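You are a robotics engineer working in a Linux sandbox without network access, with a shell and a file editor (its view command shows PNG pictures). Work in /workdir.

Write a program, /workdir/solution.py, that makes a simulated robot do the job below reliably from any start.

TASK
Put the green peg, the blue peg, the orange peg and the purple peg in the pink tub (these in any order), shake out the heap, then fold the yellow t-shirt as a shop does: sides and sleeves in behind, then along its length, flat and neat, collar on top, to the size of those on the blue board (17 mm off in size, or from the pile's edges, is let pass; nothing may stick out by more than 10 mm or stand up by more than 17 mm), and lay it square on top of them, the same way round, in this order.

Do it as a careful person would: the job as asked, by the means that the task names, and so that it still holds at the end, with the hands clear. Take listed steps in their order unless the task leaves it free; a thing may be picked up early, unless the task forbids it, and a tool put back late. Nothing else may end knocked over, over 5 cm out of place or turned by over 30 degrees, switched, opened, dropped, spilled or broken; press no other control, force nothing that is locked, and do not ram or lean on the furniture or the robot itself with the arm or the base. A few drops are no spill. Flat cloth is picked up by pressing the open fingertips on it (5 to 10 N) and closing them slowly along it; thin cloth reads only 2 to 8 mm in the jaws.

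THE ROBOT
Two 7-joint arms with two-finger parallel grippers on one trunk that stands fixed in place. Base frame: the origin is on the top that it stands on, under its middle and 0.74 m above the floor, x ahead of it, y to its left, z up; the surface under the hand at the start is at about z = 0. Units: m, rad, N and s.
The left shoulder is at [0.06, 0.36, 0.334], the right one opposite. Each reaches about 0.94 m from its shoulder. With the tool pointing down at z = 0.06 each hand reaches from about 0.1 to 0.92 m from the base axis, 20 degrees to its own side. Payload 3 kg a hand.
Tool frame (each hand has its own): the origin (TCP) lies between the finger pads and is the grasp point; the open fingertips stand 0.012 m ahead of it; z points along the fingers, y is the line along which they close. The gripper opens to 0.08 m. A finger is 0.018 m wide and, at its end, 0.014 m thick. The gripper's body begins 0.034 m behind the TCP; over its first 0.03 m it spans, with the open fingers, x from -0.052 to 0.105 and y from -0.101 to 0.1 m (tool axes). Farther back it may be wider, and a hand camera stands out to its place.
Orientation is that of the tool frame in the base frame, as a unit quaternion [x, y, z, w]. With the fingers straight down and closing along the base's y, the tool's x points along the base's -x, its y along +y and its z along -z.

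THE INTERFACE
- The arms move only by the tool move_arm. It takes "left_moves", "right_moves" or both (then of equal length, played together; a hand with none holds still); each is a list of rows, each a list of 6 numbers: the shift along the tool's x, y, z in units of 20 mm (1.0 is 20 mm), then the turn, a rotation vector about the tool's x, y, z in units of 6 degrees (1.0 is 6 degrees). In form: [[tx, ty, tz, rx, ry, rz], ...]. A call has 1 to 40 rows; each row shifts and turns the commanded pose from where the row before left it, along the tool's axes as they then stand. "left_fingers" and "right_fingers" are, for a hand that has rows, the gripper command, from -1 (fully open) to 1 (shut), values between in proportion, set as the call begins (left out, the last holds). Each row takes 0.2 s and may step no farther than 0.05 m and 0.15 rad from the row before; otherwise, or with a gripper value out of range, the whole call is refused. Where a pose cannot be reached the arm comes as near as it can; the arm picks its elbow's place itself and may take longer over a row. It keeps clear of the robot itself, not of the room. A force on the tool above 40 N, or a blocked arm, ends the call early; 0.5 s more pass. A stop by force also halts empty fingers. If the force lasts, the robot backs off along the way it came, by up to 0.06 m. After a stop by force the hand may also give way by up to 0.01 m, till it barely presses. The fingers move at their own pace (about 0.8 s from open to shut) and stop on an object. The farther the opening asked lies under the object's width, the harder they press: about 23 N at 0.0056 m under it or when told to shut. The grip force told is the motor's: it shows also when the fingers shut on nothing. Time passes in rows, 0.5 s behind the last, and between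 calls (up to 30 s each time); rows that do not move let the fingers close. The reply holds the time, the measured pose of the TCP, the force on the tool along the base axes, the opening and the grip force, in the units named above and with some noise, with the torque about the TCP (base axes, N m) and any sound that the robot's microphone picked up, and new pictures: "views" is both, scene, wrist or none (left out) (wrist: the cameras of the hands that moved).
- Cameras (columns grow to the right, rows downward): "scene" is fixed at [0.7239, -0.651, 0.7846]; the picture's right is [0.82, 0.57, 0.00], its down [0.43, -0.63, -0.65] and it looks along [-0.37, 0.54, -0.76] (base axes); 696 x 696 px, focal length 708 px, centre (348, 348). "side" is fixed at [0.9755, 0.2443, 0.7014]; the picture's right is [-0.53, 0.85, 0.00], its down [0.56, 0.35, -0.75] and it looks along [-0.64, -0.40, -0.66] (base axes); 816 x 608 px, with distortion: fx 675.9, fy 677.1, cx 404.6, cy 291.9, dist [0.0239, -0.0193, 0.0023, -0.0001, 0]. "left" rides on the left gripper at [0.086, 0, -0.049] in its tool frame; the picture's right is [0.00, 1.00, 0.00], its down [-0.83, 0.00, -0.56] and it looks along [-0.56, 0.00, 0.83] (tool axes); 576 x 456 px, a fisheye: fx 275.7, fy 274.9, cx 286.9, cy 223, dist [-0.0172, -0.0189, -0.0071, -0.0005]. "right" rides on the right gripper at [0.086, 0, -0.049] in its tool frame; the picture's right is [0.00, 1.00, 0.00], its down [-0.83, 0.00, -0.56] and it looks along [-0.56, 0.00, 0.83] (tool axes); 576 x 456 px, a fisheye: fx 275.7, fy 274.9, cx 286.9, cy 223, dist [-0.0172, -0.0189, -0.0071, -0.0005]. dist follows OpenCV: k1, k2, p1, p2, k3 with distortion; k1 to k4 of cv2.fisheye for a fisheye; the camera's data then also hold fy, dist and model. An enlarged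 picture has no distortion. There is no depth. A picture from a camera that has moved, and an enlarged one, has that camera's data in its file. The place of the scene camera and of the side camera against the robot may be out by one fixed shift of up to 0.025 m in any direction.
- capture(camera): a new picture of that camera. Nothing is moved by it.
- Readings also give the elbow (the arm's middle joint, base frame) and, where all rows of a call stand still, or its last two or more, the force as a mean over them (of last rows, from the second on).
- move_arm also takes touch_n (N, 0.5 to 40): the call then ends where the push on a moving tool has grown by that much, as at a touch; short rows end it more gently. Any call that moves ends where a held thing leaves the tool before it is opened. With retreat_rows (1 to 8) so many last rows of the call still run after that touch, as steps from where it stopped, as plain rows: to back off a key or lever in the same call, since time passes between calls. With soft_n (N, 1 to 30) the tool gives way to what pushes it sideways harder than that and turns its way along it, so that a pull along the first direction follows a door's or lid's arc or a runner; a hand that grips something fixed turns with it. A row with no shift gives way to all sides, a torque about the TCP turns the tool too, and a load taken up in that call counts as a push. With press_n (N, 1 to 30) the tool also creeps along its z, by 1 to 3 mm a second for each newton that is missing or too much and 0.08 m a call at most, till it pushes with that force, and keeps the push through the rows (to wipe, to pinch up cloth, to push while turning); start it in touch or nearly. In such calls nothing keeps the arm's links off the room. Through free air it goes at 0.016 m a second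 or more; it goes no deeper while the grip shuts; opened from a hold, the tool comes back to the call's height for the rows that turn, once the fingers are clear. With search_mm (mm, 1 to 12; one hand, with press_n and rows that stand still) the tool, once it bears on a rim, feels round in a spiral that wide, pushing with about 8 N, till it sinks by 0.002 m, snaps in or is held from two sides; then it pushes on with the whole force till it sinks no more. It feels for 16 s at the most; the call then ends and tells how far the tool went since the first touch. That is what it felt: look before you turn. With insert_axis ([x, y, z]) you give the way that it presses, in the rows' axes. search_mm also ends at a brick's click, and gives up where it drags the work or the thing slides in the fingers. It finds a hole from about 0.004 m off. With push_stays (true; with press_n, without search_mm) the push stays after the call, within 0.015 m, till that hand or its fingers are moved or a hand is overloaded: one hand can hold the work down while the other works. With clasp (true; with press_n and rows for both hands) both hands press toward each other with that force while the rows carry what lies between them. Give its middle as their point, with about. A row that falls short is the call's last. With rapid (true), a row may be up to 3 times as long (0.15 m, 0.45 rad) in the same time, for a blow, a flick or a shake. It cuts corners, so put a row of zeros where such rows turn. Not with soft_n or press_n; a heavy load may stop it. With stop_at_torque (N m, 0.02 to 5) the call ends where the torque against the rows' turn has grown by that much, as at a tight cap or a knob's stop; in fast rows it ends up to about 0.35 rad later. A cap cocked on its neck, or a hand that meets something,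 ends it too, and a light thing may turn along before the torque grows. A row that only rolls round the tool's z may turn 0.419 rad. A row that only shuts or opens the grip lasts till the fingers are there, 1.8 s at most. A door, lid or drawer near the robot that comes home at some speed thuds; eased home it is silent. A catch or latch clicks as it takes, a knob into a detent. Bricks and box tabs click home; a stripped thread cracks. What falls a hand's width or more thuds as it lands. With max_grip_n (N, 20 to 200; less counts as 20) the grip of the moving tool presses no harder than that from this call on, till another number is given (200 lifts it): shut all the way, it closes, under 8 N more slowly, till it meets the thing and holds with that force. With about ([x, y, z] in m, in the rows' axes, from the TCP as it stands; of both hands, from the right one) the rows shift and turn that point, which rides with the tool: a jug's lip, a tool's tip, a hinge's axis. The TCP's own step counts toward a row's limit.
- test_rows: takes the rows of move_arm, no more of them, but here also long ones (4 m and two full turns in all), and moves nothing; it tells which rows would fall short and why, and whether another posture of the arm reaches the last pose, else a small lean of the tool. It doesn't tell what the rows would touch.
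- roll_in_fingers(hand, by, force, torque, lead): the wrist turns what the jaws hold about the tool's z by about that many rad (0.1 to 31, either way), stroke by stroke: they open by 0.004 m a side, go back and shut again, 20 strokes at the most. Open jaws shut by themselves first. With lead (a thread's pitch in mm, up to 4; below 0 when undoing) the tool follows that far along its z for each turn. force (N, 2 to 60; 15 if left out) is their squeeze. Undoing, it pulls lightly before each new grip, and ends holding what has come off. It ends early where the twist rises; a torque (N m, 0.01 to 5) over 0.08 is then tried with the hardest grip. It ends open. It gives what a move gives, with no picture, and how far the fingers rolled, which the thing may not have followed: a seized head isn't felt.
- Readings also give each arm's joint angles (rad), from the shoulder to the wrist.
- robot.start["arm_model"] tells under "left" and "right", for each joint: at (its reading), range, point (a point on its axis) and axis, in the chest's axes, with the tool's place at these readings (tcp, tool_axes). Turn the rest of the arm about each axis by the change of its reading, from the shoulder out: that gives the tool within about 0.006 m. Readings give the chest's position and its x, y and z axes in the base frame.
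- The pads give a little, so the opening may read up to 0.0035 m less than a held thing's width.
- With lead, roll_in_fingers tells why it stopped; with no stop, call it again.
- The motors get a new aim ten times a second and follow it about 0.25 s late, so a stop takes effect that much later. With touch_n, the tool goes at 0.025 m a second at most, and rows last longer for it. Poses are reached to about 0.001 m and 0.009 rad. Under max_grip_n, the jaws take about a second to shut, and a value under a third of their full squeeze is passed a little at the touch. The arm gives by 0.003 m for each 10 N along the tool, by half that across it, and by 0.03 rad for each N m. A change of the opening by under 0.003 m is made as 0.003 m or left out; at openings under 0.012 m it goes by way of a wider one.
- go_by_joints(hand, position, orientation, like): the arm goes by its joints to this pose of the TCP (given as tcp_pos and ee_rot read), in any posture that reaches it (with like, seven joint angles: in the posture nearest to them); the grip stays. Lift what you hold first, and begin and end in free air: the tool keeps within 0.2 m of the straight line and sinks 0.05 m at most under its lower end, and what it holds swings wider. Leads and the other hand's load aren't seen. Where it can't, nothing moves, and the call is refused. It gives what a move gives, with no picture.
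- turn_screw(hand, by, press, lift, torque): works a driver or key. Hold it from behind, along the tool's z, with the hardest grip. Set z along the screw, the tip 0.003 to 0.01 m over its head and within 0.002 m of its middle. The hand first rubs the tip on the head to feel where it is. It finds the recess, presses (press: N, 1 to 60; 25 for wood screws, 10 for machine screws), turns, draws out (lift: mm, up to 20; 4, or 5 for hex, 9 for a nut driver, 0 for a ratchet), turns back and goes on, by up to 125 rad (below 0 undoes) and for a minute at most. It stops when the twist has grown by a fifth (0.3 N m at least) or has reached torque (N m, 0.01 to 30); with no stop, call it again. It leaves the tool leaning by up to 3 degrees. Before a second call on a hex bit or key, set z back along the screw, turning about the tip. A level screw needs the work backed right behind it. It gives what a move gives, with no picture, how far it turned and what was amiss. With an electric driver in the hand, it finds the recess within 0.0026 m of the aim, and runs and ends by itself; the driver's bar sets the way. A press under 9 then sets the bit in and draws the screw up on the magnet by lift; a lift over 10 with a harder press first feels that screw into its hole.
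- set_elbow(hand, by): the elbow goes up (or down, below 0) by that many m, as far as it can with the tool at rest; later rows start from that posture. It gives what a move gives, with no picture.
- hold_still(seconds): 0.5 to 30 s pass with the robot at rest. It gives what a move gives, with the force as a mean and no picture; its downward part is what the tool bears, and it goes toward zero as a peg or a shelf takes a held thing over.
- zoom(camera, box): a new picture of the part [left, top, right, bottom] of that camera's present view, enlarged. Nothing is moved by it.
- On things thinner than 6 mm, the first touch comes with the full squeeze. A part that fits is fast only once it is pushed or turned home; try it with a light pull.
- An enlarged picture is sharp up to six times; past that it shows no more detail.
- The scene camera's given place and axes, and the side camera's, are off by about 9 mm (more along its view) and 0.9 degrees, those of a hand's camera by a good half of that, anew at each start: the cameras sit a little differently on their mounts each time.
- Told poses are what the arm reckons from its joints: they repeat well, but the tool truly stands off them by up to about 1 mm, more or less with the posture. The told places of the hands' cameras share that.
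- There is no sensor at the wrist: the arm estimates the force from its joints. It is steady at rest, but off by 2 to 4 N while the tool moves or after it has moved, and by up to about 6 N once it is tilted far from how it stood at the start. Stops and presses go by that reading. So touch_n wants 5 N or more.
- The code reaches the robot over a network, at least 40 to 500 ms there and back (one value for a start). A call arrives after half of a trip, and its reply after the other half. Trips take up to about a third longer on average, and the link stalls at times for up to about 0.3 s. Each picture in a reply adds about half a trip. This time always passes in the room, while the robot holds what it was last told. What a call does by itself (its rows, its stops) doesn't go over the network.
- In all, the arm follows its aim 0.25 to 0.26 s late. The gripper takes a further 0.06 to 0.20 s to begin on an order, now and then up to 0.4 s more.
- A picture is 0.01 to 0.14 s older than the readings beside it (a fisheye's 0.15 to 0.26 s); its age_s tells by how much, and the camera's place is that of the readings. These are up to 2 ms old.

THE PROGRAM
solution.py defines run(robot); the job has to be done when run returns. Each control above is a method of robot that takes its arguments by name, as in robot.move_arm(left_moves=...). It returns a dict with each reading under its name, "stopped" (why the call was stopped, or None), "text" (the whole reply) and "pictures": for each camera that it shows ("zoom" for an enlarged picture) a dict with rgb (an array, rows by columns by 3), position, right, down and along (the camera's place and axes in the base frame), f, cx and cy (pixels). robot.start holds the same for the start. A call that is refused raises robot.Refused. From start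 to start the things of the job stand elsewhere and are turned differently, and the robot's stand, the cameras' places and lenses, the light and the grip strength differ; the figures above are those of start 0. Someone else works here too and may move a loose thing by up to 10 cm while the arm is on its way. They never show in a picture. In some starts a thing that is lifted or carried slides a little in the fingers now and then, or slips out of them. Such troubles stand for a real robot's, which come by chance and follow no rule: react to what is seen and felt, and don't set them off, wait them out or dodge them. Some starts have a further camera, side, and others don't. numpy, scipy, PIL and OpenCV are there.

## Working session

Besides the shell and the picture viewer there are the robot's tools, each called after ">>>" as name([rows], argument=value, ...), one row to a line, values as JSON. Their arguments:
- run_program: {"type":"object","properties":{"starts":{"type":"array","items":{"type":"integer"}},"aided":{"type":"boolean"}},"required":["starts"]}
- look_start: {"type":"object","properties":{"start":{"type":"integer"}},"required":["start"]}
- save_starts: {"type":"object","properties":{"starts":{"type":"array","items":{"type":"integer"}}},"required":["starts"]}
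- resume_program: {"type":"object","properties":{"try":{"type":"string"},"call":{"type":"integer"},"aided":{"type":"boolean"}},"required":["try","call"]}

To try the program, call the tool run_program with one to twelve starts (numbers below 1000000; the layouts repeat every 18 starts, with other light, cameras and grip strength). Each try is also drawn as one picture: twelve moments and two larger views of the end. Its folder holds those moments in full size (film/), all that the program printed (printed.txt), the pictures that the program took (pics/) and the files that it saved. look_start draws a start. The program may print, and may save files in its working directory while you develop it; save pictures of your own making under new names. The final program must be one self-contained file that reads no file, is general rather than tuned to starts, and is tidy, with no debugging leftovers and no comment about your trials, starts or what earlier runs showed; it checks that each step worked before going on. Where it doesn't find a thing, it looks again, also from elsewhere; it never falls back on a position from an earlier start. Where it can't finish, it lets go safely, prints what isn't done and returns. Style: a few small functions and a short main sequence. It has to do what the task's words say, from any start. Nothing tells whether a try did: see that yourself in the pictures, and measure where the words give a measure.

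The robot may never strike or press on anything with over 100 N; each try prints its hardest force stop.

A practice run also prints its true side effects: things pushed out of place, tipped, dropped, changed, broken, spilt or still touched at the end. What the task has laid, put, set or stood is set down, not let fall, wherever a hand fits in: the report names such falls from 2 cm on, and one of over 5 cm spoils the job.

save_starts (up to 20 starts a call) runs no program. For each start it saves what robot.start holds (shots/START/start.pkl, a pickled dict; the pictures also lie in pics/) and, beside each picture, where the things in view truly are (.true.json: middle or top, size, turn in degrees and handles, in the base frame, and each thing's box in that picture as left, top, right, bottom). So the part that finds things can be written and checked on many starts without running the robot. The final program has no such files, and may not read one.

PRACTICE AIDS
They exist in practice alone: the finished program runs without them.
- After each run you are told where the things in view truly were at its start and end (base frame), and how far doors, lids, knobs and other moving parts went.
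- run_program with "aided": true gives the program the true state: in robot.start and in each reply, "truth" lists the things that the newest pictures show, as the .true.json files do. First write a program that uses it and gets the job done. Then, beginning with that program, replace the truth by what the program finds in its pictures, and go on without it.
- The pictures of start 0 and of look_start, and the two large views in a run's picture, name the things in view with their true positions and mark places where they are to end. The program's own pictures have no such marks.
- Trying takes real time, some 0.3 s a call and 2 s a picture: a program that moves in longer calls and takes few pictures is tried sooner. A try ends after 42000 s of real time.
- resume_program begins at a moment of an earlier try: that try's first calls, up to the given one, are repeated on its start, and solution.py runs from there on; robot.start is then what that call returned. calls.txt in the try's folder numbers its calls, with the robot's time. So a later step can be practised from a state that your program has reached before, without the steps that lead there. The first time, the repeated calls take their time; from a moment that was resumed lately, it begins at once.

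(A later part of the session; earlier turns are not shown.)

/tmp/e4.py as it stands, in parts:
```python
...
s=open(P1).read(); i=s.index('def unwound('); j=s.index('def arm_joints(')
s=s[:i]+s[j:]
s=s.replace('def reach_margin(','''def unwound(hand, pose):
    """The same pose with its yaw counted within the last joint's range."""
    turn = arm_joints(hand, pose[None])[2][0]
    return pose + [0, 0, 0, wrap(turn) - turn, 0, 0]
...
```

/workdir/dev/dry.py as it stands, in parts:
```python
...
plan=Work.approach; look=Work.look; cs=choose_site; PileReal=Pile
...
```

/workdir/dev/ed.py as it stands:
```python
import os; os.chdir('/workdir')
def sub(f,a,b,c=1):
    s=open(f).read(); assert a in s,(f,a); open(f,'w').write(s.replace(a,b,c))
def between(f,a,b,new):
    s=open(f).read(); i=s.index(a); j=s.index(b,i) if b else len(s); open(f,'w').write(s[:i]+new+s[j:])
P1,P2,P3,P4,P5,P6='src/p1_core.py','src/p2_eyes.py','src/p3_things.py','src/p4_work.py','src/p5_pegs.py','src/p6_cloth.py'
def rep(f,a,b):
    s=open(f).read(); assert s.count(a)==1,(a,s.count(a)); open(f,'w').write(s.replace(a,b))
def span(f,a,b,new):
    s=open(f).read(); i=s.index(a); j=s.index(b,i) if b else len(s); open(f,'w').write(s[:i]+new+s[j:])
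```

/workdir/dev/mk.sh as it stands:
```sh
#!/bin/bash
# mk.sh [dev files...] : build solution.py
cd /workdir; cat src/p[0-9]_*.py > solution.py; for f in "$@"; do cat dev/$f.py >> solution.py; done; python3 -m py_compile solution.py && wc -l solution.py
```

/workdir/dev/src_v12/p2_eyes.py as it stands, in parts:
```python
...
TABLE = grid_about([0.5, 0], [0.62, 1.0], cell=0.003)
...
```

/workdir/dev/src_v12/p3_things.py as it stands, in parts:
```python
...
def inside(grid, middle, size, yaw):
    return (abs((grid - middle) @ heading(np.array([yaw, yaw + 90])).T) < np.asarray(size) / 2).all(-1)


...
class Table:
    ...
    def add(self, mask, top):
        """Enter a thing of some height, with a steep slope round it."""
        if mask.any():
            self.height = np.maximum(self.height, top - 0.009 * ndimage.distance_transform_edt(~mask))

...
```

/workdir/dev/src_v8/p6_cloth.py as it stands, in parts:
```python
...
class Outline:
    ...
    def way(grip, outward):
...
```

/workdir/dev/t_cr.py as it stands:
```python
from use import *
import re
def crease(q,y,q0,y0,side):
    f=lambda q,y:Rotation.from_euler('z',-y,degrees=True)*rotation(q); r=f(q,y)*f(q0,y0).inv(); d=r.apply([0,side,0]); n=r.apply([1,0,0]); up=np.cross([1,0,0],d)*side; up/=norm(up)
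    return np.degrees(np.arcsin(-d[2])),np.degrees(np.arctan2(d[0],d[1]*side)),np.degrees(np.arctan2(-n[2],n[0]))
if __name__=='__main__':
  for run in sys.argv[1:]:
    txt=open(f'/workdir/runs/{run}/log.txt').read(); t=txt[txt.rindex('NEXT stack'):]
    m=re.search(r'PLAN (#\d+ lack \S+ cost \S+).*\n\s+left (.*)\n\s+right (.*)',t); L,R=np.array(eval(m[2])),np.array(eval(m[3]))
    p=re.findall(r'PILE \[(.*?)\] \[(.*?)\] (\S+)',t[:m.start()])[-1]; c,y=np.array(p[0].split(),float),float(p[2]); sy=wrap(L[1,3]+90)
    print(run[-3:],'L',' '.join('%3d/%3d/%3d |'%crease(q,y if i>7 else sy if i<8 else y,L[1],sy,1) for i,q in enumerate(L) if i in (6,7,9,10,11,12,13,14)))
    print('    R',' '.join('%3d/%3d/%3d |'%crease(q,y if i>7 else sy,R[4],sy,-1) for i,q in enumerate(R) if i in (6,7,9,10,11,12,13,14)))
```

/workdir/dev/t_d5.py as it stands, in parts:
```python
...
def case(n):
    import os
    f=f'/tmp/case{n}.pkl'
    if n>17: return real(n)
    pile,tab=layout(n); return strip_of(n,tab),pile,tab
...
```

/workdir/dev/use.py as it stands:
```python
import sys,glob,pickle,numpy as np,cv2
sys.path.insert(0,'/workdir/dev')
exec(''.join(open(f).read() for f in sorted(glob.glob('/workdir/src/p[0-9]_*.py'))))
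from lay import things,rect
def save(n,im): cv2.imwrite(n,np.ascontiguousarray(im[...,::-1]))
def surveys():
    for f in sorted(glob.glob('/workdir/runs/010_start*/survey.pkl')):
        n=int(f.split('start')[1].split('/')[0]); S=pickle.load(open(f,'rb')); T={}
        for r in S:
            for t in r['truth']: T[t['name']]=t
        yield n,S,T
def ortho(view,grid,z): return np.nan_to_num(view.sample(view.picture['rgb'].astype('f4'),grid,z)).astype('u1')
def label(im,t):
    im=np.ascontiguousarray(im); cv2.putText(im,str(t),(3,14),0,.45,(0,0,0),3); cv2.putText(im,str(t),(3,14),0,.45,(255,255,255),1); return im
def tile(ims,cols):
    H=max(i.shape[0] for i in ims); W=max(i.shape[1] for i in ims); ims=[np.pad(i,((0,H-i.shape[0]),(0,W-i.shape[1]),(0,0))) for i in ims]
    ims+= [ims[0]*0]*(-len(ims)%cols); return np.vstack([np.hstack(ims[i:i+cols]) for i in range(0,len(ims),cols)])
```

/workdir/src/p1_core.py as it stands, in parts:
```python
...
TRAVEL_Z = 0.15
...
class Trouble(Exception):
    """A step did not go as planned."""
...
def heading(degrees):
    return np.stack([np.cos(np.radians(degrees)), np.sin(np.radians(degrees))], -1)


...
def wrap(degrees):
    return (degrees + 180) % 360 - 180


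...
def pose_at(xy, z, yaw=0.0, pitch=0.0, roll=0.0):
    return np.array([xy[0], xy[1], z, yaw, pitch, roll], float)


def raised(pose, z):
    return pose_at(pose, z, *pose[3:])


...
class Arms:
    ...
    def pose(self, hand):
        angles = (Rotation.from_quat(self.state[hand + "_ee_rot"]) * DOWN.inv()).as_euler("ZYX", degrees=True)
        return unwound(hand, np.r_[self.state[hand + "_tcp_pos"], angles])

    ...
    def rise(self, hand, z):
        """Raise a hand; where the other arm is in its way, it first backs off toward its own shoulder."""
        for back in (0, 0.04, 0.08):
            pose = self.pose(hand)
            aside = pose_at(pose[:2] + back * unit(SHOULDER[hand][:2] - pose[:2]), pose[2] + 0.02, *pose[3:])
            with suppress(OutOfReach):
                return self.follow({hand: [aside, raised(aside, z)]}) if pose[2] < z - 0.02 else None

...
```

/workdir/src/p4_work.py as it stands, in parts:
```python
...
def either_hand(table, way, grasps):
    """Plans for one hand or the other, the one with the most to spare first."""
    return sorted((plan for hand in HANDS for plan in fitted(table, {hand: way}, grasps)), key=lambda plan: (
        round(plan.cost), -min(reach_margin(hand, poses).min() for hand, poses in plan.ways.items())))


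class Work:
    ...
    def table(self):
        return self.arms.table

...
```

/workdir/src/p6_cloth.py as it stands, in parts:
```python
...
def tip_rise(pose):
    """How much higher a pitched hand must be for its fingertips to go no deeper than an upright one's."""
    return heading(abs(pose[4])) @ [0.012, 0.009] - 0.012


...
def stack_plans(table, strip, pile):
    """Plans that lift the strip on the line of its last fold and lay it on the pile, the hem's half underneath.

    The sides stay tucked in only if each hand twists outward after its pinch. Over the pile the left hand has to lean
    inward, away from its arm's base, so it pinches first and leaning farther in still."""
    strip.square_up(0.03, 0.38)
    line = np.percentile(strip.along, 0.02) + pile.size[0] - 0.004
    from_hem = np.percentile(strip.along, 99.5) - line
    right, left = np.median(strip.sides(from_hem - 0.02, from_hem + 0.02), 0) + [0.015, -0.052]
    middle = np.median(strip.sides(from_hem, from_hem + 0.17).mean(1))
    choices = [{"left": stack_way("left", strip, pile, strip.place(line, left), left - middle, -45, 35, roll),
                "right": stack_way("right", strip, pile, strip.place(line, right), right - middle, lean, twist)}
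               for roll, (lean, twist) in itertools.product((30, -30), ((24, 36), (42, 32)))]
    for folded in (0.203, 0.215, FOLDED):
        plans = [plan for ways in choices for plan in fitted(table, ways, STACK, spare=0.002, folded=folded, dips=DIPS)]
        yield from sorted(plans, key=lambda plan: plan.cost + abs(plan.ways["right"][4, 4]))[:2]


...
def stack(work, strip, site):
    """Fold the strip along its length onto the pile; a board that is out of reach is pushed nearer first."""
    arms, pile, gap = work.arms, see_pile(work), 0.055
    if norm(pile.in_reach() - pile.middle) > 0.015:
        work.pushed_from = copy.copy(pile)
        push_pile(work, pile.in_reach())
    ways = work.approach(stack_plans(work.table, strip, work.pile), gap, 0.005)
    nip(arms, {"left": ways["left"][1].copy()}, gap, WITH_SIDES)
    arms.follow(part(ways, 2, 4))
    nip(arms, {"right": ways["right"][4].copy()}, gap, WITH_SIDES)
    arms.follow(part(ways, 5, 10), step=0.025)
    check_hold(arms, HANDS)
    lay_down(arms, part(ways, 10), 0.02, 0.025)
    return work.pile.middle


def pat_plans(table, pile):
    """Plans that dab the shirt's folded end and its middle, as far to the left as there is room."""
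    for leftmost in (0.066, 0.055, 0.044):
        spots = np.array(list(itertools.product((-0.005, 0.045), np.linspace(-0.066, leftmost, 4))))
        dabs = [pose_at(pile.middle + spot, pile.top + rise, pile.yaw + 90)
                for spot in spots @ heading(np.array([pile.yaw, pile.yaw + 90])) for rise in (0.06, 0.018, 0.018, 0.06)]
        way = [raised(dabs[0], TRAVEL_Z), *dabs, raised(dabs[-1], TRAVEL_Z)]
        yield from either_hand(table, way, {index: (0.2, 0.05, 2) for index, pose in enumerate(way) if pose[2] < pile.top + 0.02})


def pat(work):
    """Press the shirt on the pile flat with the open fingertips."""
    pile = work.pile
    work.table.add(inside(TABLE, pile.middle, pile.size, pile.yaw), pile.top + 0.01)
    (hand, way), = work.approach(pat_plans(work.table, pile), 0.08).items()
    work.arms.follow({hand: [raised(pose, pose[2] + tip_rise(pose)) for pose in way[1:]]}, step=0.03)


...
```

```bash
cd /workdir; export PYTHONPATH=dev:$PYTHONPATH; python3 - <<'E'
from ed import *
rep(P6,'key=lambda plan: plan.cost + abs(plan.ways["right"][4, 4]))[:2]','key=lambda plan: (plan.lack > 0.008, plan.cost + abs(plan.ways["right"][4, 4])))[:2]')
rep(P6,'strip, work.pile), gap, 0.005)','strip, work.pile), gap, 0.008)')
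E
cd dev; export OMP_NUM_THREADS=1; cat > t_pat.py <<'E'
from t_d5 import *
class A:
    def follow(s,w,**k): s.w=w
class W:
    def approach(s,plans,o):
        plans=list(plans); s.p=([p for p in plans if p.lack<=0.002] or [min(plans,key=lambda p:p.lack)])[0]; print('   ',[(list(p.ways)[0][0],round(p.lack,3),round(p.cost)) for p in plans]); return s.p.ways
for n in map(int,sys.argv[1:]):
    w=W(); w.arms=A(); _,w.pile,w.table=case(n); t=time.time(); pat(w); (h,way),=w.p.ways.items()
    print(n,h,((way[-1,:2]-w.pile.middle)@heading(w.pile.yaw+90)).round(3),'lack %.3f cost %.1f t %.1f'%(w.p.lack,w.p.cost,time.time()-t),[tuple(np.r_[wrap(q[3]-w.pile.yaw),q[4:]].round().astype(int).tolist()) for q in way[2::4]],flush=True)
E
(timeout 550 python3 t_pat.py 314 323 300 299 317 0 2 > o1.txt 2>&1 &  timeout 550 python3 t_pat.py 289 302 303 319 322 311 9 3 > o2.txt 2>&1; wait); cat o1.txt o2.txt | sed 's/np.float64//g'; cat dry.py
```

```text
    [('r', 0, 1), ('l', 0, 198), ('l', (0.025), 3852), ('r', 0, 0), ('l', 0, 138), ('l', (0.02), 2461), ('r', 0, 0), ('l', 0, 121), ('l', (0.016), 1603)]
314 right 0.066 lack 0.000 cost 0.8 t 0.8 [(90, 0, 0), (90, 0, 0), (90, 0, 0), (90, -5, 0), (90, 0, 0), (90, 0, 0), (90, 0, 0), (90, 0, 0)]
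    [('r', 0, 9), ('l', (0.003), 272), ('l', (0.031), 5467), ('r', 0, 1), ('l', (0.0), 197), ('l', (0.027), 4041), ('r', 0, 0), ('l', (0.0), 205), ('l', (0.023), 2591)]
323 right 0.066 lack 0.000 cost 9.2 t 1.1 [(90, 0, 0), (90, 0, 0), (90, 0, 0), (89, -15, 0), (90, 0, 0), (90, 0, 0), (90, 0, 0), (93, -2, 0)]
    [('r', 0, 1), ('r', 0, 76), ('l', (0.0), 177), ('l', (0.025), 3553), ('r', 0, 0), ('r', 0, 58), ('l', 0, 134), ('l', (0.02), 2243), ('r', 0, 0), ('r', 0, 39), ('l', 0, 117), ('l', (0.016), 1449)]
300 right 0.066 lack 0.000 cost 0.7 t 0.9 [(90, 0, 0), (90, 0, 0), (90, 0, 0), (90, -4, 0), (90, 0, 0), (90, 0, 0), (90, 0, 0), (90, 0, 0)]
    [('r', 0, 31), ('r', (0.001), 151), ('l', (0.005), 383), ('l', (0.035), 7234), ('r', 0, 7), ('r', 0, 81), ('l', (0.002), 238), ('l', (0.031), 5825), ('r', 0, 1), ('r', 0, 56), ('l', (0.0), 207), ('l', (0.026), 3428)]
299 right 0.066 lack 0.000 cost 31.4 t 1.3 [(90, 0, 0), (90, 0, 0), (90, 0, 0), (85, -5, 0), (90, 0, 0), (90, 0, 0), (90, 0, 0), (93, -21, 0)]
    [('r', 0, 55), ('r', (0.002), 183), ('l', (0.005), 414), ('l', (0.035), 7610), ('r', 0, 9), ('r', (0.0), 86), ('l', (0.002), 260), ('l', (0.031), 6009), ('r', 0, 1), ('r', 0, 61), ('l', (0.0), 221), ('l', (0.027), 3682)]
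317 right 0.066 lack 0.000 cost 54.8 t 1.4 [(90, 0, 0), (90, 0, 0), (90, 0, 0), (84, -6, 0), (90, 0, 0), (90, 0, 0), (90, 0, 0), (92, -21, 0)]
    [('r', 0, 0), ('r', 0, 45), ('l', (0.0), 164), ('l', (0.025), 2979), ('r', 0, 0), ('r', 0, 34), ('l', 0, 145), ('l', (0.021), 2052), ('r', 0, 0), ('r', 0, 25), ('l', 0, 127), ('l', (0.017), 1369)]
0 right 0.066 lack 0.000 cost 0.0 t 1.0 [(90, 0, 0), (90, 0, 0), (90, 0, 0), (90, 0, 0), (90, 0, 0), (90, 0, 0), (90, 0, 0), (90, 0, 0)]
    [('r', 0, 1), ('l', (0.0), 187), ('l', (0.027), 4025), ('r', 0, 0), ('l', 0, 151), ('l', (0.023), 2604), ('r', 0, 0), ('l', 0, 133), ('l', (0.019), 1700)]
2 right 0.066 lack 0.000 cost 1.2 t 0.8 [(90, 0, 0), (90, 0, 0), (90, 0, 0), (89, -5, 0), (90, 0, 0), (90, 0, 0), (90, 0, 0), (90, 0, 0)]
    [('r', (0.007), 338), ('r', (0.007), 483), ('l', (0.008), 702), ('l', (0.039), 10744), ('r', 0, 48), ('r', (0.003), 234), ('l', (0.005), 449), ('l', (0.035), 8456), ('r', 0, 9), ('r', (0.0), 111), ('l', (0.002), 297), ('l', (0.03), 5242)]
289 right 0.055 lack 0.000 cost 48.3 t 1.3 [(90, 0, 0), (90, 0, 0), (90, 0, 0), (91, -12, 0), (90, -1, 0), (90, 0, 0), (90, 0, 0), (91, -21, 0)]
    [('r', 0, 25), ('l', (0.003), 398), ('l', (0.033), 7731), ('r', 0, 6), ('r', 0, 114), ('l', (0.0), 242), ('l', (0.029), 5671), ('r', 0, 1), ('r', 0, 96), ('l', (0.0), 262), ('l', (0.024), 3574)]
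302 right 0.066 lack 0.000 cost 25.3 t 1.1 [(90, 0, 0), (90, 0, 0), (90, 0, 0), (91, -16, 0), (90, 0, 0), (90, 0, 0), (90, 0, 0), (90, -20, 0)]
    [('r', 0, 3), ('r', 0, 75), ('l', (0.0), 231), ('l', (0.028), 4704), ('r', 0, 0), ('r', 0, 51), ('l', (0.0), 187), ('l', (0.024), 3174), ('r', 0, 0), ('r', 0, 32), ('l', 0, 139), ('l', (0.02), 2008)]
303 right 0.066 lack 0.000 cost 2.9 t 1.1 [(90, 0, 0), (90, 0, 0), (90, 0, 0), (90, 0, 0), (90, 0, 0), (90, 0, 0), (90, 0, 0), (91, -8, 0)]
    [('r', 0, 21), ('r', (0.002), 171), ('l', (0.004), 355), ('l', (0.033), 7371), ('r', 0, 5), ('r', 0, 97), ('l', (0.001), 217), ('l', (0.029), 5214), ('r', 0, 1), ('r', 0, 66), ('l', (0.0), 246), ('l', (0.025), 3394)]
319 right 0.066 lack 0.000 cost 20.6 t 1.2 [(90, 0, 0), (90, 0, 0), (90, 0, 0), (91, -8, 0), (90, 0, 0), (90, 0, 0), (90, 0, 0), (91, -21, 0)]
    [('r', 0, 6), ('r', (0.0), 95), ('l', (0.001), 216), ('l', (0.03), 5515), ('r', 0, 1), ('r', 0, 65), ('l', (0.0), 194), ('l', (0.025), 3911), ('r', 0, 0), ('r', 0, 44), ('l', 0, 191), ('l', (0.021), 2449)]
322 right 0.066 lack 0.000 cost 6.2 t 1.1 [(90, 0, 0), (90, 0, 0), (90, 0, 0), (91, -2, 0), (90, 0, 0), (90, 0, 0), (90, 0, 0), (90, -12, 0)]
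    [('l', 0, 0), ('l', 0, 0), ('r', (0.101), 104355), ('r', (0.104), 123548), ('l', 0, 0), ('l', 0, 0), ('r', (0.09), 82117), ('r', (0.094), 100468), ('l', 0, 0), ('l', 0, 0), ('r', (0.08), 62601), ('r', (0.084), 78519)]
311 left 0.066 lack 0.000 cost 0.0 t 0.7 [(-90, 0, 0), (-90, 0, 0), (-90, 0, 0), (-90, 0, 0), (-90, 0, 0), (-90, 0, 0), (-90, 0, 0), (-90, 0, 0)]
    [('r', 0, 10), ('r', 0, 82), ('l', (0.003), 283), ('l', (0.031), 5534), ('r', 0, 1), ('r', 0, 61), ('l', (0.0), 203), ('l', (0.028), 4127), ('r', 0, 0), ('r', 0, 39), ('l', (0.0), 207), ('l', (0.024), 2697)]
9 right 0.066 lack 0.000 cost 10.0 t 1.3 [(90, 0, 0), (90, 0, 0), (90, 0, 0), (90, -15, 0), (90, 0, 0), (90, 0, 0), (90, 0, 0), (92, -3, 0)]
    [('r', 0, 2), ('l', (0.0), 221), ('l', (0.026), 4365), ('r', 0, 0), ('l', 0, 171), ('l', (0.021), 2861), ('r', 0, 0), ('l', 0, 128), ('l', (0.017), 1852)]
3 right 0.066 lack 0.000 cost 1.6 t 0.7 [(90, 0, 0), (90, 0, 0), (90, 0, 0), (90, -6, 0), (90, 0, 0), (90, 0, 0), (90, 0, 0), (90, -2, 0)]
import use,time,traceback
K={}
from use import *
class Robot:
    class Refused(Exception): pass
    def __init__(s,start): s.start=s.r=dict(start); s.n=0; s.t=0
    def move_arm(s,**k):
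        s.n+=1; r=s.r=dict(s.r); r['text']=''; r['stopped']='touch' if 'touch_n' in k else None; m=3 if k.get('rapid') else 1
        L=[len(k[h+'_moves']) for h in HANDS if h+'_moves' in k]; assert len(set(L))==1 and 1<=L[0]<=40,L
        for h in HANDS:
            p,R=np.array(r[h+'_tcp_pos']),Rotation.from_quat(r[h+'_ee_rot']); bad=None
            for i,row in enumerate(k.get(h+'_moves',[])[:(2 if 'touch_n' in k and len(L)==2 else 40)]):
                t,w=np.array(row[:3])*0.02,np.radians(np.array(row[3:])*6)
                assert norm(t)<=0.05*m and norm(w)<=0.15*m,('step',s.n,h,i,t,w)
                p=p+R.apply(t); R=R*Rotation.from_rotvec(w); q=unwound(h,np.r_[p,(R*DOWN.inv()).as_euler('ZYX',degrees=True)])[None]
                mm=[reach_margin(h,q)[0]+0.008,body_margin(q)[0]+0.005,s.work.table.headroom(q)[0]+0.002]
                if min(mm)<0 and (bad is None or min(mm)<bad[0]): bad=(round(min(mm),3),['reach','body','head'][int(np.argmin(mm))],i,q[0].round(2).tolist())
            if bad: print('   !!',s.n,[f.name for f in traceback.extract_stack()][-5:-2],h,bad)
            r[h+'_tcp_pos']=p; r[h+'_ee_rot']=R.as_quat(); r[h+'_elbow']=[0,0,1]
            if h+'_fingers' in k: r[h+'_finger_gap']=max(0.004,0.04*(1-k[h+'_fingers'])); r[h+'_grip_force']=30*(k[h+'_fingers']==1)
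        s.t+=0.2*L[0]+0.8; return r
    def test_rows(s,**k):
        assert all(len(v)<=40 and norm(np.array(v)[:,:3]).sum()*0.02<4 for v in k.values()); return {'text':''}
    def go_by_joints(s,**k): raise s.Refused()
    def zoom(s,**k): return {'pictures':{'zoom':s.r['pictures']['left']}}
def poly(P,origin,yaw):
    P=np.array(P); g=grid_about([0,0],0.5,0); m=np.zeros(g.shape[:2],'u1')
    cv2.fillPoly(m,[((P-g[0,0])/CELL)[:,::-1].round().astype('i4')],1); return origin+g[m>0]@heading(np.array([yaw,yaw+90]))
sym=lambda H:H+[(a,-c) for a,c in H[::-1]]
half=[(0,.156),(-.26,.156),(-.27,.2),(-.33,.2),(-.39,.125),(-.446,.055)]; cut=[(0,.092),(-.42,.092),(-.446,.055)]
only=[int(a) for a in sys.argv[1:] if a.isdigit()]; verbose='v' in sys.argv
for a in sys.argv[1:]:
    if '=' in a: K[a.split('=')[0]]=eval(a.split('=')[1])
plan=Work.approach; look=Work.look; cs=choose_site; PileReal=Pile
for n,S,T in surveys():
    if only and n%18 not in only: continue
    rb=Robot(S[-1]); w=rb.work=Work(rb); V=[w.eyes.view(r,h) for r in S for h in HANDS]; st=dict(k=-1,t=time.time())
    def best_view(middle): g=grid_about(middle,0.15,0,0.01); return min(V,key=lambda v:np.isnan(v.shows(g,0,'table')).mean()*5+norm(v.mount()[0][:2]-middle))
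    def lk(s,middle,*a): look(s,middle,*a); return best_view(middle)
    def site(t): st['site']=cs(t); return st['site']
    def see(work,middle,yaw):
        work.look(middle); k=st['k']=st['k']+1; hem,ax,_=st['site']; st['t']=time.time()
        if k==0: st['heap']=Outline(best_view(middle),middle,yaw); return st['heap']
        s=Outline.__new__(Outline); s.front_up=True; W=st['ways']
        if k==1:
            far=st['heap'].tip(st['heap'].long_axis()+180); L=norm(middle-far)+0.015
            s.points=poly([(L,.02),(L,-.02),(0,-.1),(-L,-.03),(-L,.03),(0,.1)],middle,bearing(middle-far))
        elif k==2: s.points=poly(sym([(0,.154),(-.25,.156),(-.27,.2),(-.3,.2)]),hem-0.05*heading(ax)+0.03*heading(ax+90)*K.get('off',1),ax+11)
        elif k==3: s.points=poly(sym(half),hem,ax)
        elif k==6: s.points=poly(sym([(0,.088),(-.205,.092),(-.229,.055)]),middle+0.115*heading(ax),ax)
        else:
            d=W['left'][-2][:2]-W['left'][1][:2]
            if k==4: st['side']=np.sign(d@heading(ax+90)); st['shift']=d-0.04*unit(d)
            s.points=poly((cut+[(a,-c) for a,c in half[::-1]] if k==4 else sym(cut))*np.array([1,st['side']]),hem+st['shift'],ax)
        s.middle=s.points.mean(0); s.turn_to(yaw); return s
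    def pl(s,plans,opening,*a):
        seen=[]
        def gen():
            for p in plans: seen.append(p); yield p
        W=st['ways']=plan(s,gen(),opening,*a); p=[p for p in seen if p.ways is W][0]; name=sys._getframe(2).f_code.co_name
        if verbose or p.lack>0.002 or 'stack' in (name,sys._getframe(1).f_code.co_name): print('  ',name,'#%d lack %.3f cost %.0f t %.1f'%(len(seen),p.lack,p.cost,time.time()-st['t']),{h[0]:[tuple((q[3:].round().astype(int)).tolist()) for q in (W[h] if verbose else W[h][[1,4,7]] if 'stack' in (name,sys._getframe(1).f_code.co_name) else W[h][1:2])] for h in W})
        return W
    def pl2(s,plans,opening,pl=pl):
        W=pl(s,plans,opening); return W
    Work.look=lk; Work.approach=pl; use.see_shirt=see; use.choose_site=site; use.Pile=lambda views,before=None: before or PileReal(views)
    w.arms.table=Table(V); tub=find_tub(V)
    print(n%18,[(lambda r:(r[0][0],r[1][1,3:].round().tolist(),r[1][4,4:].round().tolist()))(peg_way(w,sightings_of(V,c)[0][1:],tub,i)) for i,c in enumerate(PEGS)] if 'p' in sys.argv else '')
    if 'p' in sys.argv: continue
    use.ROUNDS=6; use.faults=lambda w:[]
    try: fold_shirt(w,V); pat(w); put_pile_back(w)
    except Trouble as e: print('   TROUBLE',e)
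    try: w.go({})
    except Trouble as e: print('   END',e)
    print('   calls',rb.n,'time %.0f'%rb.t)
```

```bash
cd /workdir; export PYTHONPATH=dev:$PYTHONPATH; python3 - <<'E'
from ed import *
span(P6,'def pat_plans','\n\n\nROUNDS','''def pat_plans(table, pile, leftmost):
    """Plans that dab the shirt's folded end and its middle, from its right edge so far to the left."""
    spots = np.array(list(itertools.product((-0.005, 0.045), np.linspace(-0.066, leftmost, 4))))
    dabs = [pose_at(pile.middle + spot, pile.top + rise, pile.yaw + 90)
            for spot in spots @ heading(np.array([pile.yaw, pile.yaw + 90])) for rise in (0.06, 0.018, 0.018, 0.06)]
    way = [raised(dabs[0], TRAVEL_Z), *dabs, raised(dabs[-1], TRAVEL_Z)]
    return either_hand(table, way, {index: (0.2, 0.05, 2) for index, pose in enumerate(way) if pose[2] < pile.top + 0.02})


def pat(work):
    """Press the shirt on the pile flat with the open fingertips, as far to the left as there is room."""
    arms, pile = work.arms, work.pile
    work.table.add(inside(TABLE, pile.middle, pile.size, pile.yaw), pile.top + 0.01)
    plans = [plan for leftmost in (0.066, 0.055, 0.044) for plan in pat_plans(work.table, pile, leftmost)]
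    plans = iter(sorted(plans, key=lambda plan: plan.cost > 20))
    for _ in range(2):
        (hand, way), = work.approach(plans, 0.08).items()
        with suppress(OutOfReach):
            return arms.follow({hand: [raised(pose, pose[2] + tip_rise(pose)) for pose in way[1:]]}, step=0.03)
        arms.rise(hand, TRAVEL_Z)
    raise Trouble("the shirt isn't pressed flat")''')
E
cd dev; export OMP_NUM_THREADS=1; (timeout 550 python3 dry.py 0 1 2 3 4 5 > o1.txt 2>&1 &  timeout 550 python3 dry.py 6 7 8 9 11 12 > o2.txt 2>&1; wait); cat o1.txt o2.txt | cut -c1-250
```

```text
0 
   fold_shirt #1 lack 0.000 cost 17 t 2.2 {'l': [(-40, 43, 0), (-40, -15, 0), (-40, 10, -15)], 'r': [(139, -42, 0), (140, -24, 0), (140, -60, 0)]}
   !! 56 ['stack', 'lay_down', 'follow'] left (np.float64(-0.015), 'reach', 4, [0.2, 0.28, 0.22, -51.21, 10.06, -37.87])
   calls 61 time 196
1 
   fold_shirt #1 lack 0.002 cost 66 t 6.5 {'l': [(-45, 43, 0), (-45, -23, 0), (-45, 10, 15)], 'r': [(135, -39, 0), (135, -14, 0), (135, -60, 0)]}
   !! 56 ['stack', 'lay_down', 'follow'] left (np.float64(-0.016), 'reach', 17, [0.17, 0.29, 0.12, -22.89, 41.7, -10.95])
   !! 57 ['stack', 'lay_down', 'follow'] left (np.float64(-0.018), 'reach', 7, [0.22, 0.36, 0.11, -27.81, 22.87, -28.53])
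   !! 58 ['ready', 'go', 'travel'] left (np.float64(-0.007), 'reach', 0, [0.22, 0.36, 0.17, -27.12, 22.8, -31.14])
   calls 61 time 200
2 
   fold_shirt #1 lack 0.000 cost 26 t 1.2 {'l': [(-45, 43, 0), (-45, -15, 0), (-45, 10, -15)], 'r': [(135, -42, 0), (135, -24, 0), (135, -60, 0)]}
   !! 56 ['stack', 'lay_down', 'follow'] left (np.float64(-0.015), 'reach', 6, [0.18, 0.25, 0.2, -62.7, 12.27, -38.36])
   calls 61 time 193
3 
   fold_shirt #1 lack 0.008 cost 83 t 2.5 {'l': [(-45, 43, 0), (-44, -30, 0), (-45, 10, 15)], 'r': [(135, -40, 0), (136, 2, 0), (135, -60, 0)]}
   !! 55 ['fold_shirt', 'stack', 'follow'] left (np.float64(-0.008), 'body', 27, [0.08, 0.14, 0.31, -63.16, 9.96, 19.56])
   !! 56 ['stack', 'lay_down', 'follow'] left (np.float64(-0.008), 'body', 5, [0.1, 0.18, 0.21, -65.25, 16.95, 29.11])
   !! 56 ['stack', 'lay_down', 'follow'] right (np.float64(-0.001), 'reach', 1, [0.11, 0.03, 0.26, 113.91, -60.04, 0.01])
   calls 61 time 197
4 
   fold_shirt #1 lack 0.002 cost 10 t 1.9 {'l': [(-45, 43, 0), (-45, -15, 0), (-45, 10, 15)], 'r': [(133, -41, 0), (135, -24, 0), (135, -60, 0)]}
   !! 55 ['fold_shirt', 'stack', 'follow'] left (np.float64(-0.002), 'body', 24, [0.1, 0.11, 0.31, -61.28, 9.43, 15.27])
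   !! 55 ['fold_shirt', 'stack', 'follow'] right (np.float64(-0.01), 'reach', 26, [0.13, 0.01, 0.3, 116.4, -60.03, 0.06])
   !! 56 ['stack', 'lay_down', 'follow'] left (np.float64(-0.011), 'reach', 4, [0.1, 0.16, 0.22, -64.35, 9.78, 22.1])
   !! 56 ['stack', 'lay_down', 'follow'] right (np.float64(-0.012), 'reach', 1, [0.13, 0.01, 0.26, 116.4, -60.09, 0.08])
   calls 61 time 195
5 
   !! 10 ['pinch', 'nip', 'follow'] right (np.float64(-0.0), 'reach', 1, [0.25, -0.25, 0.05, 80.8, 26.29, 0.0])
   !! 43 ['stack', 'push_pile', 'shove'] left (np.float64(-0.041), 'head', 8, [0.57, 0.65, 0.01, 72.32, 20.0, 0.0])
   !! 44 ['stack', 'push_pile', 'shove'] left (np.float64(-0.041), 'head', 0, [0.55, 0.58, 0.02, 72.32, 20.0, 0.0])
   fold_shirt #1 lack 0.000 cost 8 t 1.6 {'l': [(-90, 43, 0), (-90, -14, 1), (-90, 10, -15)], 'r': [(90, -42, 0), (90, -24, 0), (90, -60, 0)]}
   !! 69 ['put_pile_back', 'push_pile', 'shove'] left (np.float64(-0.041), 'head', 8, [0.48, 0.36, 0.01, -107.68, 20.0, -0.0])
   !! 70 ['put_pile_back', 'push_pile', 'shove'] left (np.float64(-0.041), 'head', 0, [0.5, 0.42, 0.02, -107.68, 20.0, -0.0])
   calls 72 time 228
6 
   fold_shirt #1 lack 0.000 cost 17 t 2.5 {'l': [(-45, 43, 0), (-45, -15, 0), (-45, 10, -15)], 'r': [(135, -42, 0), (135, -24, 0), (135, -60, 0)]}
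   !! 56 ['stack', 'lay_down', 'follow'] left (np.float64(-0.015), 'reach', 5, [0.19, 0.26, 0.22, -50.88, 10.48, -40.33])
   calls 61 time 196
7 
   fold_shirt #1 lack 0.000 cost 12 t 2.2 {'l': [(-55, 43, 0), (-55, -15, 0), (-55, 10, -15)], 'r': [(125, -42, 0), (125, -24, 0), (125, -60, 0)]}
   !! 56 ['stack', 'lay_down', 'follow'] left (np.float64(-0.015), 'reach', 4, [0.2, 0.26, 0.22, -52.31, 10.05, -37.28])
   calls 61 time 194
8 
   fold_shirt #1 lack 0.000 cost 17 t 2.2 {'l': [(-50, 43, 0), (-50, -15, 0), (-50, 10, -15)], 'r': [(130, -42, 0), (130, -24, 0), (130, -60, 0)]}
   !! 55 ['fold_shirt', 'stack', 'follow'] left (np.float64(-0.005), 'reach', 28, [0.07, 0.17, 0.31, -68.99, 10.29, -29.46])
   !! 55 ['fold_shirt', 'stack', 'follow'] right (np.float64(-0.003), 'reach', 27, [0.13, 0.03, 0.3, 113.09, -60.0, -0.0])
   !! 56 ['stack', 'lay_down', 'follow'] left (np.float64(-0.015), 'reach', 5, [0.12, 0.19, 0.2, -77.66, 19.05, -27.93])
   !! 56 ['stack', 'lay_down', 'follow'] right (np.float64(-0.003), 'reach', 1, [0.11, 0.03, 0.26, 111.96, -60.0, -0.0])
   calls 61 time 199
9 
   fold_shirt #1 lack 0.000 cost 39 t 2.9 {'l': [(-40, 43, 0), (-40, -15, 0), (-40, 10, -16)], 'r': [(140, -42, 0), (140, -24, 0), (140, -60, 0)]}
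   !! 56 ['stack', 'lay_down', 'follow'] left (np.float64(-0.015), 'reach', 5, [0.2, 0.3, 0.2, -49.96, 10.99, -40.8])
   calls 61 time 194
11 
   fold_shirt #1 lack 0.000 cost 34 t 5.8 {'l': [(-40, 43, 0), (-40, -14, 0), (-40, 10, 15)], 'r': [(140, -37, 3), (140, -24, 0), (140, -74, 0)]}
   !! 56 ['stack', 'lay_down', 'follow'] left (np.float64(-0.015), 'reach', 10, [0.17, 0.25, 0.14, -21.58, 35.42, 0.01])
   !! 57 ['stack', 'lay_down', 'follow'] left (np.float64(-0.015), 'reach', 0, [0.2, 0.31, 0.08, -2.44, 37.92, -7.18])
   calls 61 time 195
12 
   fold_shirt #1 lack 0.000 cost 26 t 5.7 {'l': [(-35, 43, 0), (-35, -28, 0), (-35, 10, -15)], 'r': [(145, -41, 0), (145, -10, 0), (145, -60, 0)]}
   !! 56 ['stack', 'lay_down', 'follow'] left (np.float64(-0.014), 'reach', 6, [0.19, 0.23, 0.18, -55.82, 16.42, -32.28])
   calls 61 time 192
```

```bash
cd /workdir; bash dev/mk.sh log; rm -rf dev/src_v13; cp -r src dev/src_v13
```

```text
1423 solution.py
```

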